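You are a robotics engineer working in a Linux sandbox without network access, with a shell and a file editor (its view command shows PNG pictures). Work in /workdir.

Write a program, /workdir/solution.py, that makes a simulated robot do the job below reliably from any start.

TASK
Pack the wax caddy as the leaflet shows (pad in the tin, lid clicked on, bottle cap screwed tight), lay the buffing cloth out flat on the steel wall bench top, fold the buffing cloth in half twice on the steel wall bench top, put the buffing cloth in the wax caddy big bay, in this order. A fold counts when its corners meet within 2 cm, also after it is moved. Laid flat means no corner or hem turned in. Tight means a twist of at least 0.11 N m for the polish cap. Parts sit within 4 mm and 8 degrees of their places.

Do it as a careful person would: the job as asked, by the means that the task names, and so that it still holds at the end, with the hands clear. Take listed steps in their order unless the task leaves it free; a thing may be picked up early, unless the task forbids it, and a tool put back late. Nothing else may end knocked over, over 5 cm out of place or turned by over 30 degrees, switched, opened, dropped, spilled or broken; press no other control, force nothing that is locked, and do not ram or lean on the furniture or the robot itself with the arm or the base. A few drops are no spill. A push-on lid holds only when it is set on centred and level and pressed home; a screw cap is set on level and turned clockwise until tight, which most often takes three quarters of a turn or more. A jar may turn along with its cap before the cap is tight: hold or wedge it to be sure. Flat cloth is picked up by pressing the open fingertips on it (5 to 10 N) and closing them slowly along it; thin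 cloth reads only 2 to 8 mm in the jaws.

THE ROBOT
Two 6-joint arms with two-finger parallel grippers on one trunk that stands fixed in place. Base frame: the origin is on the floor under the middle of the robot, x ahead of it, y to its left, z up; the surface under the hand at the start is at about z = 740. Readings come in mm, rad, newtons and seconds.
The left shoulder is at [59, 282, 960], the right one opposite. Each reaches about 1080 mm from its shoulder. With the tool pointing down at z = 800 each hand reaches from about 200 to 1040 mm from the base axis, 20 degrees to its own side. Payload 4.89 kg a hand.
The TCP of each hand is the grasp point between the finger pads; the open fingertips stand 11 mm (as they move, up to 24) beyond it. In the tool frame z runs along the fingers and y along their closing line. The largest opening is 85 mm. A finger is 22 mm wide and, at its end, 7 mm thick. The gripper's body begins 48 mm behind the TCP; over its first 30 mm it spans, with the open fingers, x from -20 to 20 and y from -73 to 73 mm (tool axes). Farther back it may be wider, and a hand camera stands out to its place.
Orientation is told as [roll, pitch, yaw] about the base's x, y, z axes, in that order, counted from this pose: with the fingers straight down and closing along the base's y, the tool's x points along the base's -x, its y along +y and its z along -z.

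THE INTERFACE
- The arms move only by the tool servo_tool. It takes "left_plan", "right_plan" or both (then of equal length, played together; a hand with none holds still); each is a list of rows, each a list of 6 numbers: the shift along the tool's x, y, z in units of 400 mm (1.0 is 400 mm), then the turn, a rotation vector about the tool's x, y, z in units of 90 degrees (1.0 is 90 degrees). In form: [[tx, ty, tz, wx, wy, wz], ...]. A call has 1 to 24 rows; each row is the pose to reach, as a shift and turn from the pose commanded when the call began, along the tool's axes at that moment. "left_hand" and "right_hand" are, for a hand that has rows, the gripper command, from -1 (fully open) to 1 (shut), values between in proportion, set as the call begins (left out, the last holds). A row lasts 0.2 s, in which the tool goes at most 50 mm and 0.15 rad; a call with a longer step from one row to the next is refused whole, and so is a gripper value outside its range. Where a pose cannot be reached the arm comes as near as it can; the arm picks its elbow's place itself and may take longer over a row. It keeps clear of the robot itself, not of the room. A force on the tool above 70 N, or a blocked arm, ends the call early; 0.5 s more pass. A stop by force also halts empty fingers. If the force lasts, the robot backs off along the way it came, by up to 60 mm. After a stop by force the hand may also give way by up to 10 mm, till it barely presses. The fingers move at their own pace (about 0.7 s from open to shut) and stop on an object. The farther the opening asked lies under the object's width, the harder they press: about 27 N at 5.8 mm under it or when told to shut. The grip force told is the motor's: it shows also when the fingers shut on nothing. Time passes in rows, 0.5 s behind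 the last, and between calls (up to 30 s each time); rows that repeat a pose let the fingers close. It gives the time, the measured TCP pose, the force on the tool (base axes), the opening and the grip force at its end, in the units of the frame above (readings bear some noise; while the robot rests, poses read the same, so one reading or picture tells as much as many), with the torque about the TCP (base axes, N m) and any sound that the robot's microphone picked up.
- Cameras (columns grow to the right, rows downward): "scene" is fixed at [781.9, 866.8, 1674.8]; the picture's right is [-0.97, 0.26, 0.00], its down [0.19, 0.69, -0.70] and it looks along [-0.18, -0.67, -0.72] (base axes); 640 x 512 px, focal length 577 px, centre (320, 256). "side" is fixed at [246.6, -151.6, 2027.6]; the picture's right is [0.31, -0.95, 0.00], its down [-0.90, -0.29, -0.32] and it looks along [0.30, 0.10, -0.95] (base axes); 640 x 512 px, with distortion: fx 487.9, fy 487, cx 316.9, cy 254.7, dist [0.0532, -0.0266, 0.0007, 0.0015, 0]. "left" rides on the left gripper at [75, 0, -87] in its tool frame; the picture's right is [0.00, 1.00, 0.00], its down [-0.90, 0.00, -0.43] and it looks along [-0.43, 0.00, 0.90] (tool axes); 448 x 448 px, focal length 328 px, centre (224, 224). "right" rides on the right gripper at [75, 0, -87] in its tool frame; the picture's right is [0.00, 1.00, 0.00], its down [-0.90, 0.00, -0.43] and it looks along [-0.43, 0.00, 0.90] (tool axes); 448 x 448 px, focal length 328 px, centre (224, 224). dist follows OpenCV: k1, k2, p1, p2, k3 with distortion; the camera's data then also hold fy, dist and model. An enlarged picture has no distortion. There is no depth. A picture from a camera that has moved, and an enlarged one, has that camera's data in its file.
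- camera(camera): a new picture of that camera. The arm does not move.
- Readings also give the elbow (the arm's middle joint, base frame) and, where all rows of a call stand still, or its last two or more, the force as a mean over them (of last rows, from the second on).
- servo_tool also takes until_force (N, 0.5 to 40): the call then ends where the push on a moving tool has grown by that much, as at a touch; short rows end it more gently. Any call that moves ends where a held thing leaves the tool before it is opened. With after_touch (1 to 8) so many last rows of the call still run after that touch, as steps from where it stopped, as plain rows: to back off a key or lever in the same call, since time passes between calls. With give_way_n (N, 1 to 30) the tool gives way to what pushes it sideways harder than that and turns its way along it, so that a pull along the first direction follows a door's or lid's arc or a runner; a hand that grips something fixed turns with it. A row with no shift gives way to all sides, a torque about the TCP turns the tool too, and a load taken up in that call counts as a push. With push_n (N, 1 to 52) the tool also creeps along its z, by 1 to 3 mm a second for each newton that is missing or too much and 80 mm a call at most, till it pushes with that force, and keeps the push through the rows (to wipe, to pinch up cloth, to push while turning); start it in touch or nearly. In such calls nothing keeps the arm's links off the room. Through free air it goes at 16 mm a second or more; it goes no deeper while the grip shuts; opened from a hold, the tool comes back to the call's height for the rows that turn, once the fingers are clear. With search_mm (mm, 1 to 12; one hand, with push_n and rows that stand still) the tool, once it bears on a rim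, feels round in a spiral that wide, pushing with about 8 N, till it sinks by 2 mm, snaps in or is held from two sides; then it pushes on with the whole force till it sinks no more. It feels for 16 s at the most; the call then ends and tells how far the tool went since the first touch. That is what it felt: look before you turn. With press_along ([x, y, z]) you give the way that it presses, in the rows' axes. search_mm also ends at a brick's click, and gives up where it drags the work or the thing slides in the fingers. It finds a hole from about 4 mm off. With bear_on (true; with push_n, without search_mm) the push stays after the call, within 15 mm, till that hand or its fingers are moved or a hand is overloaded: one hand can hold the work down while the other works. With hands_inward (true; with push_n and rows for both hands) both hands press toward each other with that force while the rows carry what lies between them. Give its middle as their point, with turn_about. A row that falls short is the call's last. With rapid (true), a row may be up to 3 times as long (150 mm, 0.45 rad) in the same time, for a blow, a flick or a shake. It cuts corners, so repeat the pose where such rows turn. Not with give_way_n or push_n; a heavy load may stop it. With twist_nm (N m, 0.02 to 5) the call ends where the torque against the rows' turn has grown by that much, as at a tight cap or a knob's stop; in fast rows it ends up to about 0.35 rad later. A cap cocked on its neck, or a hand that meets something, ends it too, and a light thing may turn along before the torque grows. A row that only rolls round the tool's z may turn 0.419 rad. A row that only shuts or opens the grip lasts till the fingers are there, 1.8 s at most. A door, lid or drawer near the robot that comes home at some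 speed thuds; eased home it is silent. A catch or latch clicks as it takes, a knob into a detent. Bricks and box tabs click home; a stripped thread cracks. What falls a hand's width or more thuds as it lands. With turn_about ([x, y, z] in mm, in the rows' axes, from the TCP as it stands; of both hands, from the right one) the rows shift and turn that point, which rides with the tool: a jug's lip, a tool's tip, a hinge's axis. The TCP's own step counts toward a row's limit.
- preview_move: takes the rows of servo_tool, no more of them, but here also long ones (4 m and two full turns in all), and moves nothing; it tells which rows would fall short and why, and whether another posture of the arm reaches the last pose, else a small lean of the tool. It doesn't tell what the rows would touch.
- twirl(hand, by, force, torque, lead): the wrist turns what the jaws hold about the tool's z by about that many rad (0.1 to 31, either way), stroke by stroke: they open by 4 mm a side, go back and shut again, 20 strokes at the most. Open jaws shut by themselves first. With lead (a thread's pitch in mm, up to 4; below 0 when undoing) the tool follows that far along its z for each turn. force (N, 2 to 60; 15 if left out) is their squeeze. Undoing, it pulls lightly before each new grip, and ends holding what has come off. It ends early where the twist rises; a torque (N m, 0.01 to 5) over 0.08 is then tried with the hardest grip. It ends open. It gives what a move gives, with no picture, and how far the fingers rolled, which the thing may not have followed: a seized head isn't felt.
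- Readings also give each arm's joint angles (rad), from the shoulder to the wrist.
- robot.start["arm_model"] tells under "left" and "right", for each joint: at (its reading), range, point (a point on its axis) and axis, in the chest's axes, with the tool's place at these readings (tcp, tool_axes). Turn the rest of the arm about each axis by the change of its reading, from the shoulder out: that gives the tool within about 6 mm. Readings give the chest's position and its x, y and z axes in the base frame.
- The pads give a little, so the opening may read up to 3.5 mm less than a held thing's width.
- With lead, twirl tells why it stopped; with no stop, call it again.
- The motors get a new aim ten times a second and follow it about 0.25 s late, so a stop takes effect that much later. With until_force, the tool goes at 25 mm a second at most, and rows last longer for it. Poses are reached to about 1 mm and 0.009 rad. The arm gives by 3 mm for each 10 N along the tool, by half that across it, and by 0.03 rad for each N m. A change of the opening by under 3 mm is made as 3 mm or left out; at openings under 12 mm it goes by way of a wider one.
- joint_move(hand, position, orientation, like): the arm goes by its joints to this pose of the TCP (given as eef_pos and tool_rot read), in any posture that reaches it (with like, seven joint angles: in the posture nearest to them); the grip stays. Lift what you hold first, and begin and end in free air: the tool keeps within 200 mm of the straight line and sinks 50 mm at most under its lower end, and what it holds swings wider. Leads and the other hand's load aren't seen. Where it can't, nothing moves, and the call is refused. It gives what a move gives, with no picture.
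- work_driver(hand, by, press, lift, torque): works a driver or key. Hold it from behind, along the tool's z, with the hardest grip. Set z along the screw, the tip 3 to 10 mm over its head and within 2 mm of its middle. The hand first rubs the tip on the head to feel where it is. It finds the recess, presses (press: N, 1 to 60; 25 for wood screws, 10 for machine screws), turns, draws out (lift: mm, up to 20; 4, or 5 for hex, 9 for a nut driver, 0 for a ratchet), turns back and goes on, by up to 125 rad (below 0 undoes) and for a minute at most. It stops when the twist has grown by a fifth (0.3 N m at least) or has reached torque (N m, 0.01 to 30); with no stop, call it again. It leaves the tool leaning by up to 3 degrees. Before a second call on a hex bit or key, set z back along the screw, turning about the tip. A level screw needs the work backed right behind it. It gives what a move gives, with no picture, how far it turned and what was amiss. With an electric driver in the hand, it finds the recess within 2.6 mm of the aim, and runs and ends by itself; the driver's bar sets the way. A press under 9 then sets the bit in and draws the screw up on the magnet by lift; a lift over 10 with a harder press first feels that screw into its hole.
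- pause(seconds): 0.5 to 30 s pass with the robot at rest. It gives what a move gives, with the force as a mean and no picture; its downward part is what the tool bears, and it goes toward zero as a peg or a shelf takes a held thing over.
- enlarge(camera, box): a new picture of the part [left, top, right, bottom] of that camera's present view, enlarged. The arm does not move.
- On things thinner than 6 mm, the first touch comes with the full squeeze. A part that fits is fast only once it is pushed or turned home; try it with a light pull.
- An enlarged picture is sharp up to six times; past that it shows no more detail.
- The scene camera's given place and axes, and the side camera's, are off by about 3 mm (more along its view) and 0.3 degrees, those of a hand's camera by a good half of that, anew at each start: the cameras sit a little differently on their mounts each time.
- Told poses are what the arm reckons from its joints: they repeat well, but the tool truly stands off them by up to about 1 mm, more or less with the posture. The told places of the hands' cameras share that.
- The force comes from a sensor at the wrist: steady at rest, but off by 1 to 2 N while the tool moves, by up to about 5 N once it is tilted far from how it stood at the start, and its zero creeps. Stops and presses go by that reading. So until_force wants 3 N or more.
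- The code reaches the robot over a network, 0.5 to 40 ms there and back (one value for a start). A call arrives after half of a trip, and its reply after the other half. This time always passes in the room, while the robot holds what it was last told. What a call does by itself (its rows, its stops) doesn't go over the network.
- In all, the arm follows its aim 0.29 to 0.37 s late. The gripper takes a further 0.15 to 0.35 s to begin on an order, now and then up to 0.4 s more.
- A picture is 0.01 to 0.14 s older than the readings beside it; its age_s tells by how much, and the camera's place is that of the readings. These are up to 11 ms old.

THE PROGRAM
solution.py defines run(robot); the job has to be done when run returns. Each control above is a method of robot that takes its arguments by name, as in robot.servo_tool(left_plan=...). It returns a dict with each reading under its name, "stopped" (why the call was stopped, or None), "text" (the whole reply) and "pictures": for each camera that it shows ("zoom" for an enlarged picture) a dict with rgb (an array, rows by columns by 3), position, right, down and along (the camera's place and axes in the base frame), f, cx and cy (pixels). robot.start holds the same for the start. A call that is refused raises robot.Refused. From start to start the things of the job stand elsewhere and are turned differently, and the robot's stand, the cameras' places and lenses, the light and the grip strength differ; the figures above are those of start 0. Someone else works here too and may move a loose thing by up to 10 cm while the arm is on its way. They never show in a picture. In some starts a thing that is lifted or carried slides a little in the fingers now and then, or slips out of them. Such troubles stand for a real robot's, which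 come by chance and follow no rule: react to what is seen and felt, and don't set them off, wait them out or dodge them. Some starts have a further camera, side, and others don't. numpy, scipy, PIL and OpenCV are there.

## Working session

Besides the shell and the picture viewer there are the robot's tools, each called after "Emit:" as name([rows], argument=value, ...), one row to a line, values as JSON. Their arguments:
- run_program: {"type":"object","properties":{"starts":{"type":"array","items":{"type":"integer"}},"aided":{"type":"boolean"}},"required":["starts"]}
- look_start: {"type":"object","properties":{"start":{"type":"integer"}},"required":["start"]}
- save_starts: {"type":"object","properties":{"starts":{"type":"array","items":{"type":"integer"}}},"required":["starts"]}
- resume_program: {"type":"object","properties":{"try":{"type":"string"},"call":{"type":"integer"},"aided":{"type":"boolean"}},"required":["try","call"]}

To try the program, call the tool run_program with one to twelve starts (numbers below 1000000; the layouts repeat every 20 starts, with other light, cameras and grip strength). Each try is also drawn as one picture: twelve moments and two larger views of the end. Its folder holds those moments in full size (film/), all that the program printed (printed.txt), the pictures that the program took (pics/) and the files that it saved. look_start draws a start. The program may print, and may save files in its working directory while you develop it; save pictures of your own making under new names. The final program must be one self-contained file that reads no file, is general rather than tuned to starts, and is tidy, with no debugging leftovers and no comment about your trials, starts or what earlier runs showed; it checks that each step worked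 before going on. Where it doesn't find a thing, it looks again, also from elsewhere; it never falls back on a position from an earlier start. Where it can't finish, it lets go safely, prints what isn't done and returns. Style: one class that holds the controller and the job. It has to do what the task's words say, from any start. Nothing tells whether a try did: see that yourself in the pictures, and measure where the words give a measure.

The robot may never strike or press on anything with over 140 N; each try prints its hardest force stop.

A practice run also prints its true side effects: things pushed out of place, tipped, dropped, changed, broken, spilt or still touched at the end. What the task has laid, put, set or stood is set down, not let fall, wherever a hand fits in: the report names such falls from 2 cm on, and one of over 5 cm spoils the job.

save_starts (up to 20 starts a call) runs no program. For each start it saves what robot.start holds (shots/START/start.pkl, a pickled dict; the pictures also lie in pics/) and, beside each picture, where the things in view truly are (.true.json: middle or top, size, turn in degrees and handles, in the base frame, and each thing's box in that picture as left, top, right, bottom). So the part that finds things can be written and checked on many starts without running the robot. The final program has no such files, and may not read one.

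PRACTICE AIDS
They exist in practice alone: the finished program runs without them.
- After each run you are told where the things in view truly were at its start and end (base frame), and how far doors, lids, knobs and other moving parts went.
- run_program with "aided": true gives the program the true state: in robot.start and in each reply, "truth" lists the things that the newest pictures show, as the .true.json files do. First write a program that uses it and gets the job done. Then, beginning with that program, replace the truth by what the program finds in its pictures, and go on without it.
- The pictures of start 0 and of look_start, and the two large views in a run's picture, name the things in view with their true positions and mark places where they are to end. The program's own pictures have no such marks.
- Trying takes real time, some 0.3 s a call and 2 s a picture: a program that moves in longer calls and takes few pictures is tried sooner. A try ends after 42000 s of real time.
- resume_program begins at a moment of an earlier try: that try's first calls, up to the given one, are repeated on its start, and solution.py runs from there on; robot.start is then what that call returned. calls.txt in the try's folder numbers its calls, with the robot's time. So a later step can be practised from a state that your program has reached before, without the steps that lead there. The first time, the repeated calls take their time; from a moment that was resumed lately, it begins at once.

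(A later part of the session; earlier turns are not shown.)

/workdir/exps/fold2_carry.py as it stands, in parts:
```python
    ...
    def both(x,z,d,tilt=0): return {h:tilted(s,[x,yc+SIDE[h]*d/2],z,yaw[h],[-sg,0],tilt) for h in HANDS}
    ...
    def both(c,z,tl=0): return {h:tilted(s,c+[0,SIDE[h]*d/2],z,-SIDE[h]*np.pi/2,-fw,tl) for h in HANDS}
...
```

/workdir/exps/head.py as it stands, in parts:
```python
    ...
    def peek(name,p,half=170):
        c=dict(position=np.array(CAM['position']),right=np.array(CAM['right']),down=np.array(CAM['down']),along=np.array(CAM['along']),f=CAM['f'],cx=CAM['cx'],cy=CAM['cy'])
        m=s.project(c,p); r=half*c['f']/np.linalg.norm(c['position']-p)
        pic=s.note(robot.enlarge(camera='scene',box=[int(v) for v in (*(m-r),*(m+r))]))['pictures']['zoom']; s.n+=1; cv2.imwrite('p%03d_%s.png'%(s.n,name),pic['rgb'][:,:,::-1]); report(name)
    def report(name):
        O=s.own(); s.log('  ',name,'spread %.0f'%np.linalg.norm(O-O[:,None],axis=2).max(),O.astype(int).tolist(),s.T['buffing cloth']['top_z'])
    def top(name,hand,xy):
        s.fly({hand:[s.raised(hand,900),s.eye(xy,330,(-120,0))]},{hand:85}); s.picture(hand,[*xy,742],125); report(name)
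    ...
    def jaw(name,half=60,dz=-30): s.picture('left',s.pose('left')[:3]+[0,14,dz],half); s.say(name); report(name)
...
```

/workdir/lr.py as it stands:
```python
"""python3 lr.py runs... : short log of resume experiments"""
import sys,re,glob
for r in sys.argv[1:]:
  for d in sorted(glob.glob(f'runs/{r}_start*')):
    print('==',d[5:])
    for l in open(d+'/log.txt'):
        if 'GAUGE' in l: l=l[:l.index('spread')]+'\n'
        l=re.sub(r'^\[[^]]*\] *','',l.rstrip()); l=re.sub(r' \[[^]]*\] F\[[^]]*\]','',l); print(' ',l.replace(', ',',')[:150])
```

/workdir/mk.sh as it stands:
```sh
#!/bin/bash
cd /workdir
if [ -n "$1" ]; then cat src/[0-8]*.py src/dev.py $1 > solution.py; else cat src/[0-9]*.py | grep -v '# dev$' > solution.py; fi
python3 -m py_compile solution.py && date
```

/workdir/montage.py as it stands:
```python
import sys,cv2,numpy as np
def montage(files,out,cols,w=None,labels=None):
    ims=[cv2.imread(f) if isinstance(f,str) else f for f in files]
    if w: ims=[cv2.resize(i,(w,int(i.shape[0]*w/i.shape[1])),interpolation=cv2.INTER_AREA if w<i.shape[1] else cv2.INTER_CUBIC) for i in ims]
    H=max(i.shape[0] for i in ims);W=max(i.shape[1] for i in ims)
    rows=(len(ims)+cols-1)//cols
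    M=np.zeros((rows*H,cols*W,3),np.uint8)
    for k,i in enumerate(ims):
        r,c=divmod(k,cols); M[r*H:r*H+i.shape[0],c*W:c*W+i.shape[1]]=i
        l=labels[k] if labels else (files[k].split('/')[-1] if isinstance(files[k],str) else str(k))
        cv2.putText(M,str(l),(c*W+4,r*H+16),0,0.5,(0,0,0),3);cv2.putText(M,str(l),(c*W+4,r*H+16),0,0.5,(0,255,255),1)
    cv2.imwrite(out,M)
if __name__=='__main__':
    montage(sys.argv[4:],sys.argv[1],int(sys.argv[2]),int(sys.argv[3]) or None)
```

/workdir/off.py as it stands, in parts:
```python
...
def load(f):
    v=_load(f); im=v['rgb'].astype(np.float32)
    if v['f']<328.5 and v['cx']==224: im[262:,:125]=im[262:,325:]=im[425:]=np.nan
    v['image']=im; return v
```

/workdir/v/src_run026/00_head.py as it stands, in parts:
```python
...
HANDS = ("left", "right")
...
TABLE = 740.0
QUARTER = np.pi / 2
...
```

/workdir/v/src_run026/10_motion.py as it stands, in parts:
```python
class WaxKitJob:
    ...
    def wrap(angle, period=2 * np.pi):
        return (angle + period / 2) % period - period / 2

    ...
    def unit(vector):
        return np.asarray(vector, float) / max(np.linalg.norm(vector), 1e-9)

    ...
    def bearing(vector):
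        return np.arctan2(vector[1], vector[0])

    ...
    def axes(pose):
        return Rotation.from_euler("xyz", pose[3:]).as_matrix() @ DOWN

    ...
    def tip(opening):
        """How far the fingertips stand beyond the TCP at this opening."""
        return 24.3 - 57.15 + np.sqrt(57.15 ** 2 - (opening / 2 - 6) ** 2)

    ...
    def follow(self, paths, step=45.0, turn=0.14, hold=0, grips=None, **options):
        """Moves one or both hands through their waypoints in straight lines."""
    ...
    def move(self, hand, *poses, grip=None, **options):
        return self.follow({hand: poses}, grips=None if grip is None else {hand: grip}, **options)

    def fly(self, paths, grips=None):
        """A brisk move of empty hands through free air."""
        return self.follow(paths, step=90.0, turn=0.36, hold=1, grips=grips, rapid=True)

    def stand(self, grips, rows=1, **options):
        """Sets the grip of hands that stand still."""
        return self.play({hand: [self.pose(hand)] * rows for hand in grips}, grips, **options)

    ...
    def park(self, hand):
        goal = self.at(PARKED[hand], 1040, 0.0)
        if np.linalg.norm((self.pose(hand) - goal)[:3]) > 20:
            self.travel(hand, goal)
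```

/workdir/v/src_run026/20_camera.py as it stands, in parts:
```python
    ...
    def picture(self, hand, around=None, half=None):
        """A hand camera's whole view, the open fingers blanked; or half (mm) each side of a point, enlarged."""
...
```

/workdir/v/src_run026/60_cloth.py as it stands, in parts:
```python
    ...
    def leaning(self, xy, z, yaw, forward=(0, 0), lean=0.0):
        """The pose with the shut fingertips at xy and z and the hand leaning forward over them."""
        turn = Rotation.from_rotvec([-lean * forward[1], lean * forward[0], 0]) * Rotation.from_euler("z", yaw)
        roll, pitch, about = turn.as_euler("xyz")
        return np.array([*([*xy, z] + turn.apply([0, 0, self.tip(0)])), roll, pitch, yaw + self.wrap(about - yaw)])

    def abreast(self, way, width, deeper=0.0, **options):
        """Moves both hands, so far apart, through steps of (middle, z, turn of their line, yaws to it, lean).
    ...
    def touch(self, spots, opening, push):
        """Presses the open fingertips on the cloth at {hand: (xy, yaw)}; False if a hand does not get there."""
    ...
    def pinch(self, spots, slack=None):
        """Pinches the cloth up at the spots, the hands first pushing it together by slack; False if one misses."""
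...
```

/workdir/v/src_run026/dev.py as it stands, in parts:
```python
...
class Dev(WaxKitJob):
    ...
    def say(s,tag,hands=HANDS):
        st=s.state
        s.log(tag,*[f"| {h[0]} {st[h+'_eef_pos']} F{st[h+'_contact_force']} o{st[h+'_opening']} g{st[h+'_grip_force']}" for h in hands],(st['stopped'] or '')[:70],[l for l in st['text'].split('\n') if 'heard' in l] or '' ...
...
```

View /workdir/m1.png

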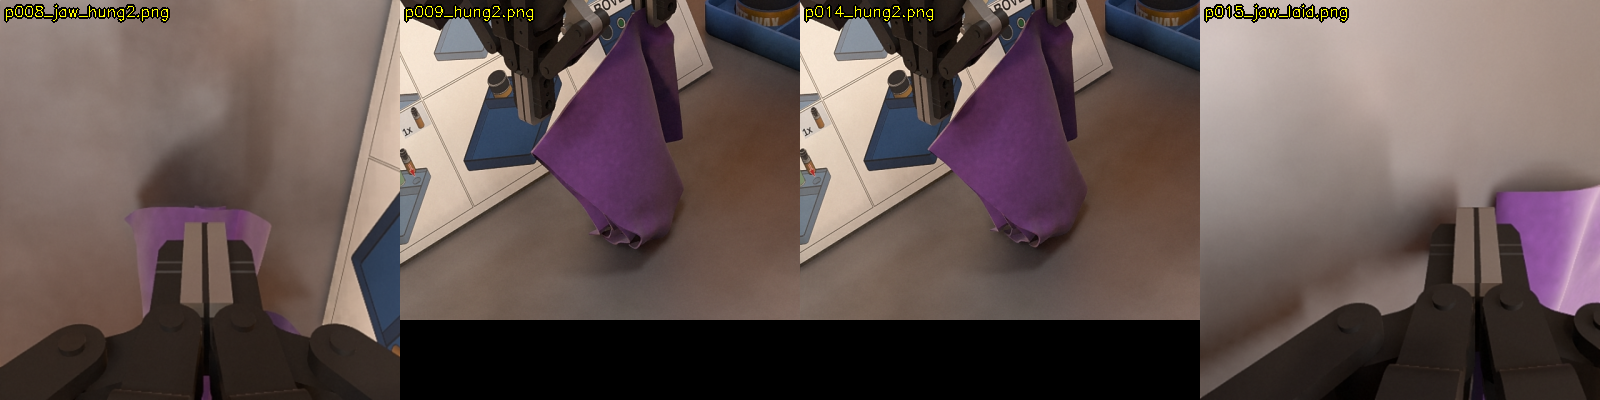

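```bash
cd /workdir && cat > exps/body_heel.py <<'EOF'
    report('start')
    left,right=mids[0],mids[2]; along=s.unit(left-right); turn=s.wrap(s.bearing(along)-QUARTER); yaws=(-QUARTER,QUARTER)
    ends=left-g('il',16)*along,right+g('ir',8)*along; spots={h:(xy,turn+y) for h,xy,y in zip(HANDS,ends,yaws)}; W=np.linalg.norm(ends[0]-ends[1])+1
    s.pinch(spots); s.follow({h:[s.pose(h)+[0,0,g('up',28),0,0,0]] for h in HANDS},step=12)
    s.stand({'left':50}); s.move('left',s.at(spots['left'][0],TABLE+g('h',10)+s.tip(0),spots['left'][1]),step=12); s.stand({'left':0}); jaw('regripped')
    deeper=s.pose('right')[2]-s.pose('left')[2]; hang=130.5; L=g('lean',.8); fw=np.array([-1.,0]); last=s.work+56*fw
    at=lambda back,z,lean=0:(last-back*fw,TABLE+z,0.,yaws,fw,lean)
    def pose(xy,z,swing,lean):
        R=Rotation.from_euler('y',-lean)*Rotation.from_euler('x',-swing)*Rotation.from_euler('z',QUARTER)
        return np.array([*([*xy,TABLE+z]+R.apply([0,0,s.tip(0)])),*R.as_euler('xyz')])
    if g('m')=='S':
        last=last+g('more',70)*fw; B=hang+110+g('more',70)
        s.abreast([(np.mean(ends,0),TABLE+hang+25,turn,yaws),at(B,hang+25)],W,deeper,step=25); peek('hung',np.array([*(last-B*fw),810]),120)
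        low=deeper*np.cos(L); sk=g('sk',8)
        s.abreast([at(B-25,hang-sk),at(B-110,hang-sk-8,.2*L)],W,deeper,step=20); peek('skim',np.array([*(last-(B-80)*fw),810]),120)
        s.abreast([at(hang-20,.45*hang+low/2,.7*L)],W,deeper,step=20); peek('half',np.array([*(last-(hang+30)*fw),790]),120)
        s.abreast([at(25,25+low,L),at(0,10+low,L)],W,deeper,step=25); jaw('laid')
        s.stand(both(24)); off=(deeper+22)*np.array([-np.sin(L),0,np.cos(L),0,0,0])
        s.follow({h:[s.pose(h)+off+[0,0,up,0,0,0] for up in (0,60)] for h in HANDS},step=20); s.park('right'); top('FOLD2','left',last+[55,0])
        return
    x0=s.work[0]+170; H=g('H',195); SW=g('sw',.78)
    s.abreast([(np.mean(ends,0),TABLE+hang+25,turn,yaws),(np.array([x0,s.work[1]+63]),TABLE+H+30,0.,yaws)],W,deeper,step=25); peek('hung',np.array([x0,s.work[1]+60,880]),140)
    s.stand({'left':30}); y=s.work[1]
    s.follow({'left':[s.pose('left')+[0,90,30,0,0,0],s.pose('left')+[-60,300,60,0,0,0]],'right':[pose([x0,y],H+30,.15,0),pose([x0,y],H+30,SW,0)]},step=45)
    s.park('left'); s.say('heel'); peek('heel',np.array([x0,y,870]),140)
    sk=g('sk',15); L=g('lean',.6)
    s.move('right',pose([x0-25,y],H-sk,SW,0),pose([x0-125,y],H-sk-12,SW,.2*L),step=20); peek('skim',np.array([x0-90,y,840]),140)
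    s.move('right',pose([x0-235,y],.45*H,SW,.7*L),step=20); peek('half',np.array([x0-150,y,790]),140)
    s.move('right',pose([x0-310,y],30,.7*SW,L),pose([x0-335,y],14,.5*SW,L),step=25); peek('laid',np.array([x0-230,y,760]),140)
    s.stand({'right':24}); p=s.pose('right'); back=np.array([*(-25*s.axes(p)[:,2]),0,0,0]); s.move('right',p+back,p+back+[0,0,60,0,0,0],step=20); s.park('right'); top('FOLD2','left',np.array([x0-240,y]))
EOF
cat exps/head.py exps/body_heel.py > exps/heel.py && ./mk.sh exps/heel.py && printf "m='H'\nm='S'\n" > variants.txt
```

```text
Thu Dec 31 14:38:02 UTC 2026
```

Emit:
resume_program(try="026_start60", call=335, aided=true)

```text
start 60: the program ran to its end; ended at 566 s after 27 calls; force stops 0; side effects: none; picture: runs/030_start60/film.png
truly, at the start (base frame, mm): paste wax tin middle [597.0, 390.0, 759.0], turned 129.0 degrees; polish bottle middle [530.0, 265.0, 784.0], turned 117.0 degrees; detail brush middle [672.0, 163.0, 778.0], turned -102.0 degrees; applicator pad middle [622.0, -25.0, 748.0], turned 128.0 degrees; wax tin lid middle [555.0, 167.0, 752.0], turned 110.0 degrees; polish cap middle [729.0, 4.0, 748.0], turned -41.0 degrees; buffing cloth middle [817.0, 313.0, 755.0], its own corners [[843.0, 354.0, 741.0], [905.0, 299.0, 758.0], [734.0, 218.0, 742.0], [780.0, 389.0, 741.0]], 30% lying open; steel wall bench top top [680.0, -45.0, 740.0], turned -90.0 degrees; wax caddy big bay top [691.0, -380.0, 744.0], turned -90.0 degrees; wax caddy middle [730.0, -380.0, 755.0], turned -90.0 degrees; leaflet middle [936.0, -19.0, 873.0], turned -93.0 degrees
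truly, at the end (base frame, mm): paste wax tin middle [838.0, -312.0, 763.0], turned -96.0 degrees; polish bottle middle [839.0, -391.0, 788.0], turned 119.0 degrees; detail brush middle [838.0, -456.0, 782.0], turned -102.0 degrees; wax tin lid middle [838.0, -312.0, 786.0], turned -175.0 degrees; polish cap middle [839.0, -391.0, 831.0], turned 15.0 degrees; buffing cloth middle [483.0, 29.0, 744.0], its own corners [[585.0, 27.0, 743.0], [586.0, 34.0, 745.0], [578.0, 64.0, 745.0], [573.0, 44.0, 741.0]], 29% lying open; steel wall bench top top [680.0, -45.0, 740.0], turned -90.0 degrees; wax caddy big bay top [690.0, -381.0, 744.0], turned -90.0 degrees
```

Emit:
resume_program(try="026_start60", call=335, aided=true)

```text
start 60: the program ran to its end; ended at 555 s after 23 calls; force stops 0; side effects: none; picture: runs/031_start60/film.png
truly, at the start (base frame, mm): paste wax tin middle [597.0, 390.0, 759.0], turned 129.0 degrees; polish bottle middle [530.0, 265.0, 784.0], turned 117.0 degrees; detail brush middle [672.0, 163.0, 778.0], turned -102.0 degrees; applicator pad middle [622.0, -25.0, 748.0], turned 128.0 degrees; wax tin lid middle [555.0, 167.0, 752.0], turned 110.0 degrees; polish cap middle [729.0, 4.0, 748.0], turned -41.0 degrees; buffing cloth middle [817.0, 313.0, 755.0], its own corners [[843.0, 354.0, 741.0], [905.0, 299.0, 758.0], [734.0, 218.0, 742.0], [780.0, 389.0, 741.0]], 30% lying open; steel wall bench top top [680.0, -45.0, 740.0], turned -90.0 degrees; wax caddy big bay top [691.0, -380.0, 744.0], turned -90.0 degrees; wax caddy middle [730.0, -380.0, 755.0], turned -90.0 degrees; leaflet middle [936.0, -19.0, 873.0], turned -93.0 degrees
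truly, at the end (base frame, mm): paste wax tin middle [838.0, -312.0, 763.0], turned -96.0 degrees; polish bottle middle [839.0, -391.0, 788.0], turned 119.0 degrees; detail brush middle [838.0, -456.0, 782.0], turned -102.0 degrees; wax tin lid middle [838.0, -312.0, 786.0], turned -175.0 degrees; polish cap middle [839.0, -391.0, 831.0], turned 15.0 degrees; buffing cloth middle [501.0, 11.0, 745.0], its own corners [[585.0, 68.0, 741.0], [585.0, 70.0, 743.0], [568.0, 84.0, 749.0], [561.0, 82.0, 741.0]], 27% lying open; steel wall bench top top [680.0, -45.0, 740.0], turned -90.0 degrees; wax caddy big bay top [690.0, -381.0, 744.0], turned -90.0 degrees
```

```bash
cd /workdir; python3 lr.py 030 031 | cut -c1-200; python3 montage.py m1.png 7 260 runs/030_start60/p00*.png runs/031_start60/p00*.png
```

```text
== 030_start60
  VAR m='H'
  start spread 296 [[412,84,741],[707,87,743],[708,88,752],[418,87,743]] 752.0
  spots {'left': (array([562., 74.]),-90),'right': (array([562.,-52.]),90)}
  shut | l o2.9 g8.1 | r o3.2 g33.6
  regripped | l o3.5 g33.5 | r o3.2 g33.7
  regripped spread 258 [[431,81,741],[689,81,741],[677,92,746],[446,88,743]] 780.0
  hung spread 38 [[727,131,812],[740,131,815],[754,147,833],[721,145,833]] 977.0
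  heel | l o29.4 g0.1 | r o3.2 g33.9
  heel spread 36 [[714,20,773],[727,23,774],[744,39,779],[713,41,780]] 978.0
  skim spread 37 [[700,5,741],[716,8,742],[729,28,745],[699,26,746]] 948.0
  half spread 32 [[647,0,741],[655,0,744],[658,30,744],[633,23,741]] 841.0
  laid spread 37 [[585,28,743],[586,34,745],[578,64,745],[573,44,741]] 766.0
  FOLD2 spread 38 [[585,27,743],[586,34,745],[578,64,745],[573,44,741]] 762.0
== 031_start60
  VAR m='S'
  start spread 296 [[412,84,741],[707,87,743],[708,88,752],[418,87,743]] 752.0
  spots {'left': (array([562., 74.]),-90),'right': (array([562.,-52.]),90)}
  shut | l o2.6 g33.9 | r o3.2 g34.2
  regripped | l o3.5 g34.2 | r o3.2 g33.8
  regripped spread 256 [[431,81,741],[687,84,742],[677,91,750],[446,86,743]] 781.0
  hung spread 37 [[742,67,743],[752,69,746],[769,81,764],[732,80,765]] 909.0
  skim spread 34 [[705,69,741],[708,70,743],[694,85,745],[676,82,741]] 869.0
  half spread 31 [[673,68,741],[675,69,743],[662,82,749],[647,81,741]] 815.0
  laid | l o3.5 g33.5 | r o3.2 g33.2
  laid spread 28 [[585,68,741],[585,70,743],[567,84,749],[561,82,741]] 771.0
  FOLD2 spread 28 [[585,68,741],[585,70,743],[568,84,749],[561,82,741]] 771.0
```

View /workdir/m1.png

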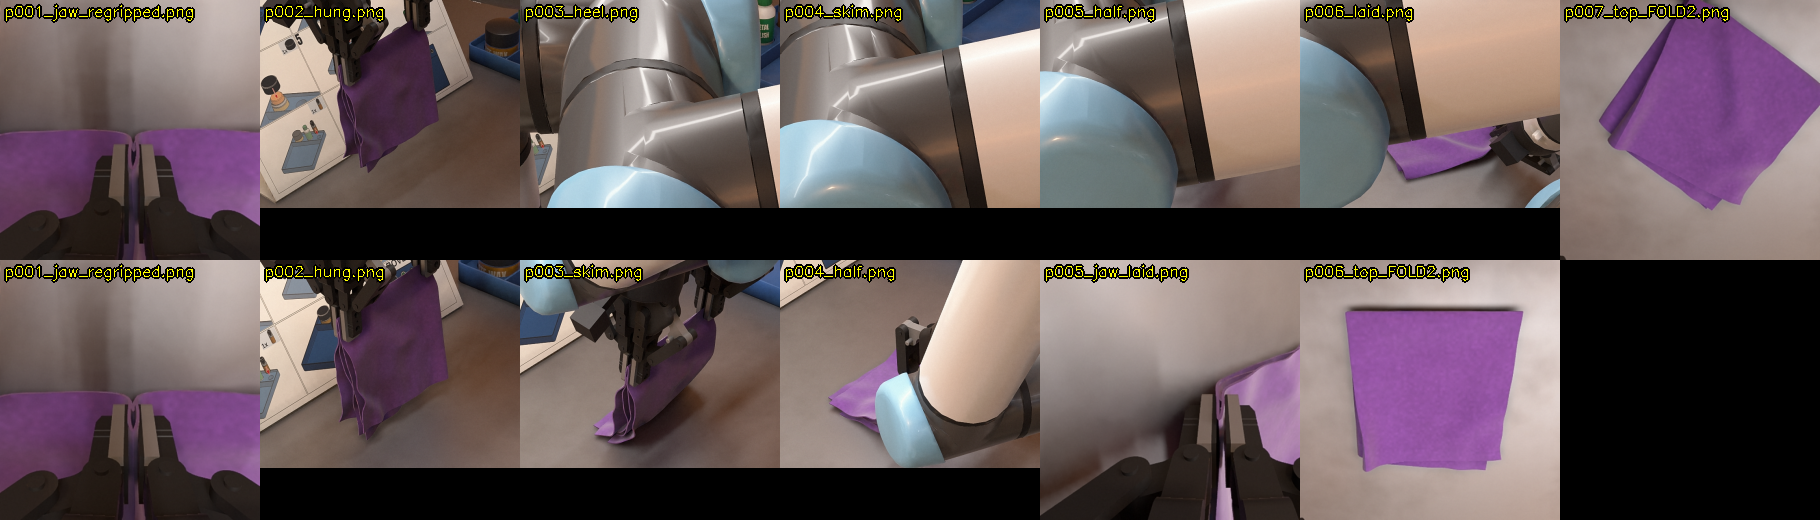

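```bash
cd /workdir; python3 lr.py 025 023 | cut -c1-200; python3 montage.py m1.png 8 240 runs/025_start9/p0*.png runs/022_start9/p0*.png; sed -n 1,40p runs/026_start60/film/../printed.txt | head -5; python3 - <<'EOF'
import pickle
s=pickle.load(open('/workdir/shots/0/start.pkl','rb'))
import pprint; pprint.pprint(s['arm_model']['left'],width=200,compact=True)
EOF
```

```text
== 025_start9
  VAR m='E',g=72,up=20
  pressed | l o73.0 g2.3 | r o2.6 g42.5
  pressed spread 298 [[334,28,742],[627,26,745],[632,24,742],[340,26,741]] 777.0
  half | l o36.5 g1.1 | r o2.6 g42.3
  half spread 255 [[359,47,742],[610,40,745],[614,39,742],[365,44,741]] 779.0
  shut | l o4.8 g4.7 | r o2.6 g42.8
  shut spread 230 [[368,56,742],[593,55,745],[598,55,742],[373,53,741]] 780.0
  hung | l o3.5 g42.8 | r o2.6 g42.8
  hung spread 41 [[302,36,756],[342,39,764],[336,15,746],[311,27,755]] 912.0
  hung spread 42 [[308,35,757],[345,40,765],[344,15,748],[317,26,755]] 912.0
  laid | l o3.5 g42.9 | r o2.6 g42.3
  laid spread 55 [[426,50,742],[470,17,741],[424,23,741],[428,43,741]] 781.0
  FOLD2 spread 55 [[423,48,742],[469,17,741],[423,23,741],[426,42,741]] 767.0
== 023_start9
  VAR g=36,n=20
  shut | l o2.6 g17.0 | r o4.5 g7.6
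  hung | l o2.6 g16.3 | r o3.8 g7.1
  hung spread 113 [[293,55,753],[318,53,757],[361,-35,742],[265,-36,741]] 901.0
  folded | l o2.6 g16.6 | r o3.8 g7.6
  laid spread 105 [[406,54,741],[415,52,741],[453,-40,741],[362,-32,741]] 774.0
  GAUGE p3 size [193.2 182.5]
  FOLD2 spread 105 [[403,53,741],[414,52,741],[453,-39,741],[360,-33,741]] 772.0
{'at': [0.00663, 0.18972, 0.0, 1.75179, 1.94133, 1.57045, 0.00681],
 'axis': [[0.0, 0.0, -1.0], [0.0067, 1.0, 0.0], [0.0, 0.0, 0.0], [0.0067, 1.0, 0.0], [-0.0067, -1.0, 0.0], [1.0, -0.0067, -0.0001], [0.0001, 0.0003, 1.0]],
 'point': [[60.0, 420.0, 0.0], [59.1, 282.0, 0.0], [59.1, 282.0, 0.0], [140.1, 412.5, 417.4], [505.5, 410.0, 275.4], [504.6, 283.0, 275.4], [604.6, 282.3, 175.4]],
 'range': [[-2.96706, 2.96706], [-1.65806, 1.95477], [0.0, 0.0], [0.03491, 2.86234], [-1.15192, 4.76475], [-2.96706, 2.96706], [-3.05433, 3.05433]],
 'slides': [False, False, False, False, False, False, False],
 'tcp': [604.6, 282.3, 33.3],
 'tool_axes': [[-1.0, -0.0001, 0.0001], [-0.0001, 1.0, -0.0003], [-0.0001, -0.0003, -1.0]]}
```

View /workdir/m1.png

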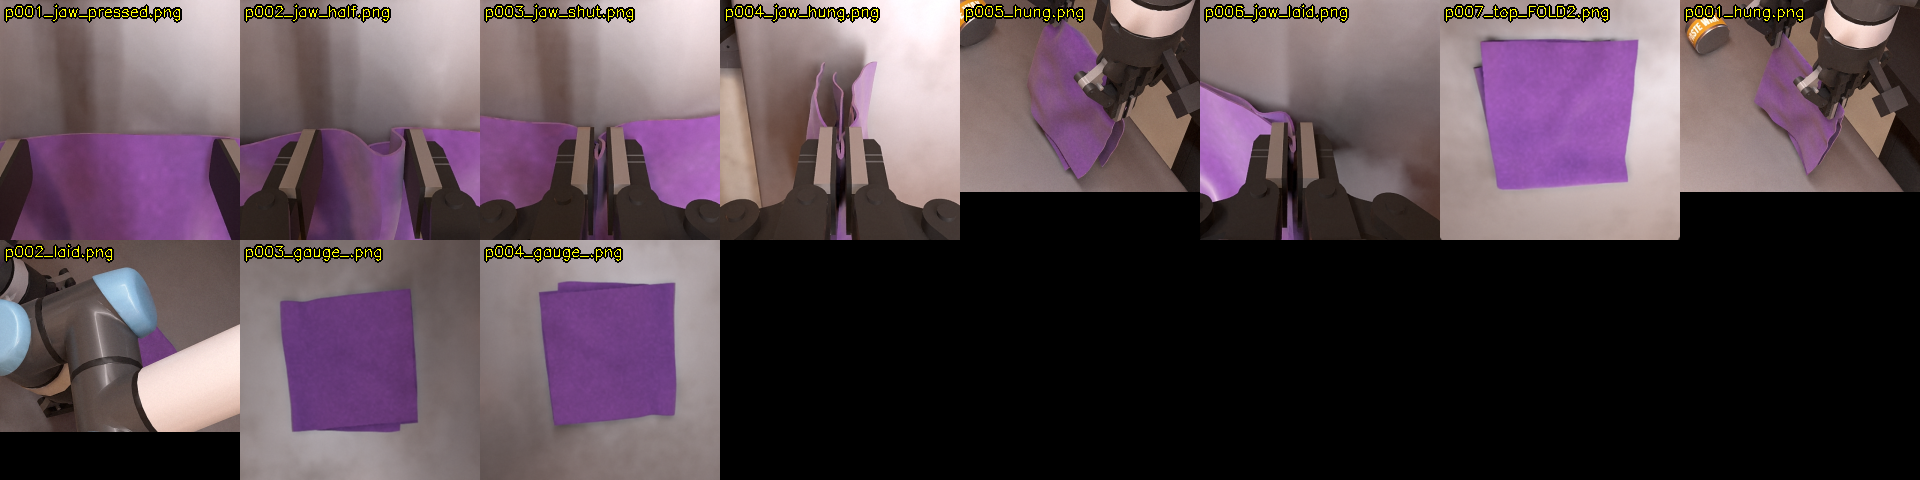

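```bash
cd /workdir && cat > exps/body_f.py <<'EOF'
    report('start')
    left,right=mids[0],mids[2]; along=s.unit(left-right); turn=s.wrap(s.bearing(along)-QUARTER); yaws=(-QUARTER,QUARTER)
    ends=left-g('il',16)*along,right+g('ir',10)*along; spots={h:(xy,turn+y) for h,xy,y in zip(HANDS,ends,yaws)}; W=np.linalg.norm(ends[0]-ends[1])+1
    N=g('n',7); stages=g('st',[(36,14),(52,14)])
    for i,(wide,narrow) in enumerate(stages):
        if i==0: s.touch(spots,wide,N)
        else:
            s.follow({h:[s.at(xy,TABLE+10+s.tip(stages[i-1][1]),y)] for h,(xy,y) in spots.items()},step=12); s.stand(both(wide))
            s.follow({h:[s.at(xy,TABLE+4+s.tip(wide),y)] for h,(xy,y) in spots.items()},step=12); s.stand(both(wide),rows=3,push_n=N); jaw('pressed',45,-20)
        s.stand(both(narrow),rows=2,push_n=N); jaw('stage%d'%i,45,-20)
    if narrow: s.follow({h:[s.at(xy,TABLE+g('h',5)+s.tip(0),y)] for h,(xy,y) in spots.items()},step=12); s.stand(both(0)); jaw('shut',45,-20)
    hang=g('hang',116); L=g('lean',.8); fw=np.array([-1.,0]); last=s.work-20*fw+g('more',70)*fw; B=hang+110+g('more',70)
    at=lambda back,z,lean=0:(last-back*fw,TABLE+z,0.,yaws,fw,lean)
    s.abreast([(np.mean(ends,0),TABLE+hang+25,turn,yaws),at(B,hang+25)],W,step=25); jaw('hung')
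    sk=g('sk',8)
    s.abreast([at(B-25,hang-sk),at(B-110,hang-sk-8,.2*L),at(hang-20,.45*hang,.7*L),at(25,25,L),at(0,12,L)],W,step=20); jaw('laid')
    s.stand(both(24)); off=38*np.array([-np.sin(L),0,np.cos(L),0,0,0])
    s.follow({h:[s.pose(h)+off+[0,0,up,0,0,0] for up in (0,60)] for h in HANDS},step=20); s.park('right'); top('FOLD2','left',last+[45,0])
EOF
cat exps/head.py exps/body_f.py > exps/f.py && ./mk.sh exps/f.py && printf "n=7\n" > variants.txt
```

```text
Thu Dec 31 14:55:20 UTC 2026
```

Emit:
resume_program(try="026_start60", call=335, aided=true)

```text
start 60: the program ran to its end; ended at 559 s after 25 calls; force stops 0; side effects: none; picture: runs/032_start60/film.png
truly, at the start (base frame, mm): paste wax tin middle [597.0, 390.0, 759.0], turned 129.0 degrees; polish bottle middle [530.0, 265.0, 784.0], turned 117.0 degrees; detail brush middle [672.0, 163.0, 778.0], turned -102.0 degrees; applicator pad middle [622.0, -25.0, 748.0], turned 128.0 degrees; wax tin lid middle [555.0, 167.0, 752.0], turned 110.0 degrees; polish cap middle [729.0, 4.0, 748.0], turned -41.0 degrees; buffing cloth middle [817.0, 313.0, 755.0], its own corners [[843.0, 354.0, 741.0], [905.0, 299.0, 758.0], [734.0, 218.0, 742.0], [780.0, 389.0, 741.0]], 30% lying open; steel wall bench top top [680.0, -45.0, 740.0], turned -90.0 degrees; wax caddy big bay top [691.0, -380.0, 744.0], turned -90.0 degrees; wax caddy middle [730.0, -380.0, 755.0], turned -90.0 degrees; leaflet middle [936.0, -19.0, 873.0], turned -93.0 degrees
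truly, at the end (base frame, mm): paste wax tin middle [838.0, -312.0, 763.0], turned -96.0 degrees; polish bottle middle [839.0, -391.0, 788.0], turned 119.0 degrees; detail brush middle [838.0, -456.0, 782.0], turned -102.0 degrees; wax tin lid middle [838.0, -312.0, 786.0], turned -175.0 degrees; polish cap middle [839.0, -391.0, 831.0], turned 15.0 degrees; buffing cloth middle [563.0, 13.0, 745.0], its own corners [[645.0, 71.0, 741.0], [637.0, 81.0, 744.0], [632.0, 84.0, 755.0], [624.0, 86.0, 741.0]], 26% lying open; steel wall bench top top [680.0, -45.0, 740.0], turned -90.0 degrees; wax caddy big bay top [690.0, -381.0, 744.0], turned -90.0 degrees; leaflet middle [936.0, -19.0, 873.0], turned -93.0 degrees
```

```bash
cd /workdir; python3 lr.py 032 | cut -c1-200; python3 montage.py m1.png 7 270 runs/032_start60/p00*.png
```

```text
== 032_start60
  VAR n=7
  start spread 296 [[412,84,741],[707,87,743],[708,88,752],[418,87,743]] 752.0
  stage0 | l o14.1 g0.7 | r o12.8 g1.0
  stage0 spread 273 [[425,86,741],[697,87,742],[698,88,751],[432,89,743]] 757.0
  pressed | l o51.8 g1.0 | r o52.5 g2.0
  pressed spread 283 [[419,86,741],[701,86,743],[702,86,752],[425,89,743]] 757.0
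  stage1 | l o14.1 g0.4 | r o11.5 g0.8
  stage1 spread 246 [[438,88,741],[684,85,743],[684,86,752],[445,90,743]] 771.0
  shut | l o3.2 g33.4 | r o3.5 g33.6
  shut spread 237 [[441,88,741],[678,85,742],[678,85,752],[449,90,743]] 770.0
  hung | l o3.2 g34.3 | r o3.5 g33.7
  hung spread 42 [[792,68,748],[807,83,761],[826,87,765],[790,85,767]] 908.0
  laid | l o3.2 g33.8 | r o3.5 g34.0
  laid spread 26 [[644,71,741],[636,81,743],[632,84,754],[623,86,741]] 772.0
  FOLD2 spread 26 [[645,71,741],[637,81,744],[632,84,755],[624,86,741]] 761.0
```

View /workdir/m1.png

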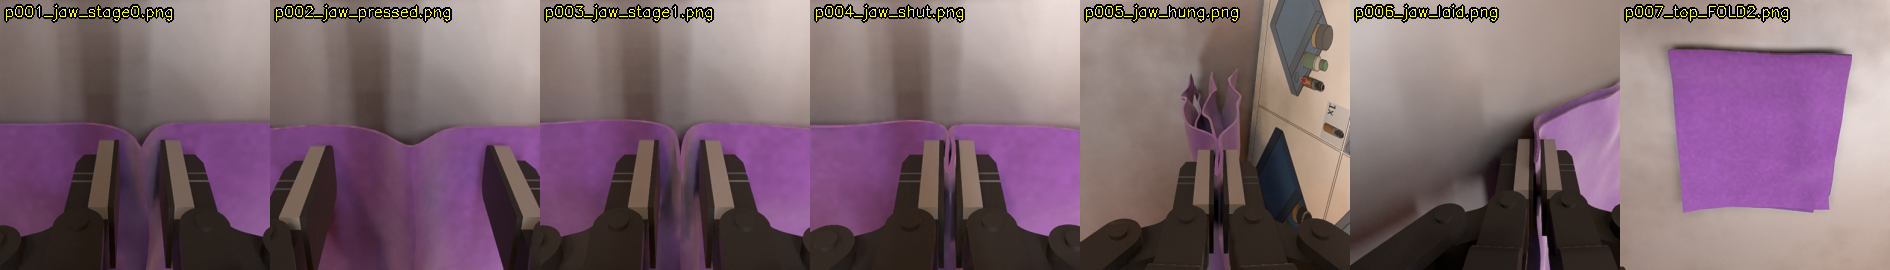

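```bash
cd /workdir
cat > exps/body_hook.py <<'EOF'
    report('start')
    left,right=mids[0],mids[2]; along=s.unit(left-right); turn=s.wrap(s.bearing(along)-QUARTER); yaws=(-QUARTER,QUARTER)
    ends=left-g('il',16)*along,right+g('ir',10)*along; spots={h:(xy,turn+y) for h,xy,y in zip(HANDS,ends,yaws)}
    N=g('n',7); stages=g('st',[(36,14),(52,16),(56,18)])
    def hook(P,tilt,roll,op,turn=0.):
        R=Rotation.from_euler('z',turn)*Rotation.from_euler('x',-tilt)*Rotation.from_euler('z',roll)
        return np.array([*(np.asarray(P)+R.apply([0,-op/2,s.tip(op)])),*R.as_euler('xyz')])
    def see(name): 
        p=s.pose('left'); s.picture('left',p[:3]+s.axes(p)@[0,8,15],60); s.say(name); report(name)
    for i,(wide,narrow) in enumerate(stages):
        if i==0: s.touch(spots,wide,N)
        else:
            s.follow({h:[s.at(xy,TABLE+10+s.tip(stages[i-1][1]),y)] for h,(xy,y) in spots.items()},step=12); s.stand(both(wide))
            s.follow({h:[s.at(xy,TABLE+4+s.tip(wide),y)] for h,(xy,y) in spots.items()},step=12); s.stand(both(wide),rows=3,push_n=N)
        s.stand(both(narrow),rows=2,push_n=N)
    jaw('gathered',45,-20); apex=s.T['buffing cloth']['top_z']-TABLE
    s.follow({h:[s.at(xy,TABLE+(8 if h=='left' else g('hr',12))+s.tip(0),y)] for h,(xy,y) in spots.items()},step=12); s.stand({'left':30,'right':0}); d=apex+3-g('hr',12)
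    T=g('tilt',.87); G=g('g',60); Z=TABLE+g('z',7.5); D=g('d',20)
    s.move('left',s.at(spots['left'][0],830,spots['left'][1])); s.fly({'left':[hook([*(left+50*along),Z+50],T,0,G,turn)]},{'left':G})
    s.move('left',hook([*(left+15*along),Z],T,0,G,turn),step=25); see('before')
    s.move('left',hook([*(left-D*along),Z],T,0,G,turn),step=8); see('in')
    s.move('left',hook([*(left-D*along),Z+10],T,0,34,turn),grip=34,step=5); see('half')
    s.move('left',hook([*(left-D*along),Z+18],T,0,0,turn),grip=0,step=5,hold=3); see('clamped')
    W=np.linalg.norm(left-D*along-ends[1])-g('slack',2); T2=g('t2',1.15); hang=148.5-d; L=g('lean',.6); y=s.work[1]
    def pair(x,z,th,y=y,tilt=T2,turn=0.):
        up=np.array([np.sin(th),0,np.cos(th)])
        return {'left':hook(np.array([x,y+W/2,TABLE+z])+(d-11)*up-[0,0,10/np.tan(tilt)],tilt,th*g('over',1.),0,turn),'right':s.leaning([x,y-W/2],TABLE+z,QUARTER+turn,(1,0),L*th/QUARTER)}
    def go(way,**k): P=[pair(*w) for w in way]; s.follow({h:[p[h] for p in P] for h in HANDS},**k)
    mid=(left-D*along+ends[1])/2; x0=s.work[0]-g('x0',200); sk=g('sk',8)
    go([(mid[0],hang+25,0,mid[1],T2,turn),(x0,hang+25,0)],step=25); see('hung'); peek('hung',np.array([x0,y,810]),120)
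    go([(x0+25,hang-sk,0),(x0+100,hang-sk-8,.3),(x0+185,.45*hang,1.),(x0+185+hang-45,25,1.4),(x0+185+hang-20,g('zend',17),QUARTER)],step=20); see('laid')
    s.stand({'left':12,'right':24}); p=s.pose('right'); off=np.array([*(-(d+6)*s.axes(p)[:,2]),0,0,0]); q=s.pose('left')
    s.follow({'right':[p+off,p+off+[0,0,60,0,0,0]],'left':[q+[0,35,4,0,0,0],q+[0,60,70,0,0,0]]},step=15); s.park('right'); top('FOLD2','left',np.array([x0+165+hang-50,y]))
EOF
cat exps/head.py exps/body_hook.py > exps/hook.py && ./mk.sh exps/hook.py && printf "n=7\n" > variants.txt
```

```text
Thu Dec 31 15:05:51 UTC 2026
```

Emit:
resume_program(try="026_start60", call=335, aided=true)

```text
start 60: the program ran to its end; ended at 578 s after 38 calls; force stops 0; side effects: none; picture: runs/033_start60/film.png
truly, at the start (base frame, mm): paste wax tin middle [597.0, 390.0, 759.0], turned 129.0 degrees; polish bottle middle [530.0, 265.0, 784.0], turned 117.0 degrees; detail brush middle [672.0, 163.0, 778.0], turned -102.0 degrees; applicator pad middle [622.0, -25.0, 748.0], turned 128.0 degrees; wax tin lid middle [555.0, 167.0, 752.0], turned 110.0 degrees; polish cap middle [729.0, 4.0, 748.0], turned -41.0 degrees; buffing cloth middle [817.0, 313.0, 755.0], its own corners [[843.0, 354.0, 741.0], [905.0, 299.0, 758.0], [734.0, 218.0, 742.0], [780.0, 389.0, 741.0]], 30% lying open; steel wall bench top top [680.0, -45.0, 740.0], turned -90.0 degrees; wax caddy big bay top [691.0, -380.0, 744.0], turned -90.0 degrees; wax caddy middle [730.0, -380.0, 755.0], turned -90.0 degrees; leaflet middle [936.0, -19.0, 873.0], turned -93.0 degrees
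truly, at the end (base frame, mm): paste wax tin middle [838.0, -312.0, 763.0], turned -96.0 degrees; polish bottle middle [839.0, -391.0, 788.0], turned 119.0 degrees; detail brush middle [838.0, -456.0, 782.0], turned -102.0 degrees; wax tin lid middle [838.0, -312.0, 786.0], turned -175.0 degrees; polish cap middle [839.0, -391.0, 831.0], turned 15.0 degrees; buffing cloth middle [644.0, 78.0, 746.0], its own corners [[547.0, 115.0, 741.0], [568.0, 134.0, 741.0], [579.0, 152.0, 741.0], [553.0, 115.0, 744.0]], 28% lying open; steel wall bench top top [680.0, -45.0, 740.0], turned -90.0 degrees; wax caddy big bay top [690.0, -381.0, 744.0], turned -90.0 degrees; leaflet middle [936.0, -19.0, 873.0], turned -93.0 degrees
```

```bash
cd /workdir; python3 lr.py 033 | cut -c1-200; python3 montage.py m1.png 5 330 runs/033_start60/p00*.png
```

```text
== 033_start60
  VAR n=7
  start spread 296 [[412,84,741],[707,87,743],[708,88,752],[418,87,743]] 752.0
  gathered | l o18.2 g1.2 | r o16.0 g0.9
  gathered spread 221 [[451,81,741],[672,79,741],[667,85,747],[459,83,743]] 785.0
  before | l o60.2 g0.0 | r o3.2 g33.8
  before spread 228 [[446,80,741],[674,79,742],[668,84,752],[455,83,743]] 785.0
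  in | l o60.2 g0.1 | r o3.2 g34.0
  in spread 229 [[447,77,741],[676,76,742],[671,81,748],[456,79,743]] 784.0
  half | l o33.9 g0.0 | r o3.2 g34.5
  half spread 230 [[446,78,741],[676,76,742],[670,81,742],[456,79,743]] 785.0
  clamped | l o3.2 g34.0 | r o3.2 g33.8
  clamped spread 227 [[443,77,741],[670,80,741],[660,87,741],[450,78,743]] 784.0
  hung | l o3.2 g33.2 | r o3.2 g33.7
  hung spread 66 [[333,80,763],[384,95,797],[373,101,811],[326,85,769]] 912.0
  hung spread 68 [[336,80,763],[387,94,797],[374,100,811],[326,84,769]] 912.0
  laid | l o3.2 g33.7 | r o3.2 g33.8
  laid spread 52 [[541,94,749],[571,100,756],[588,105,769],[543,90,751]] 792.0
  FOLD2 spread 49 [[547,115,741],[568,134,741],[579,152,741],[553,115,744]] 768.0
```

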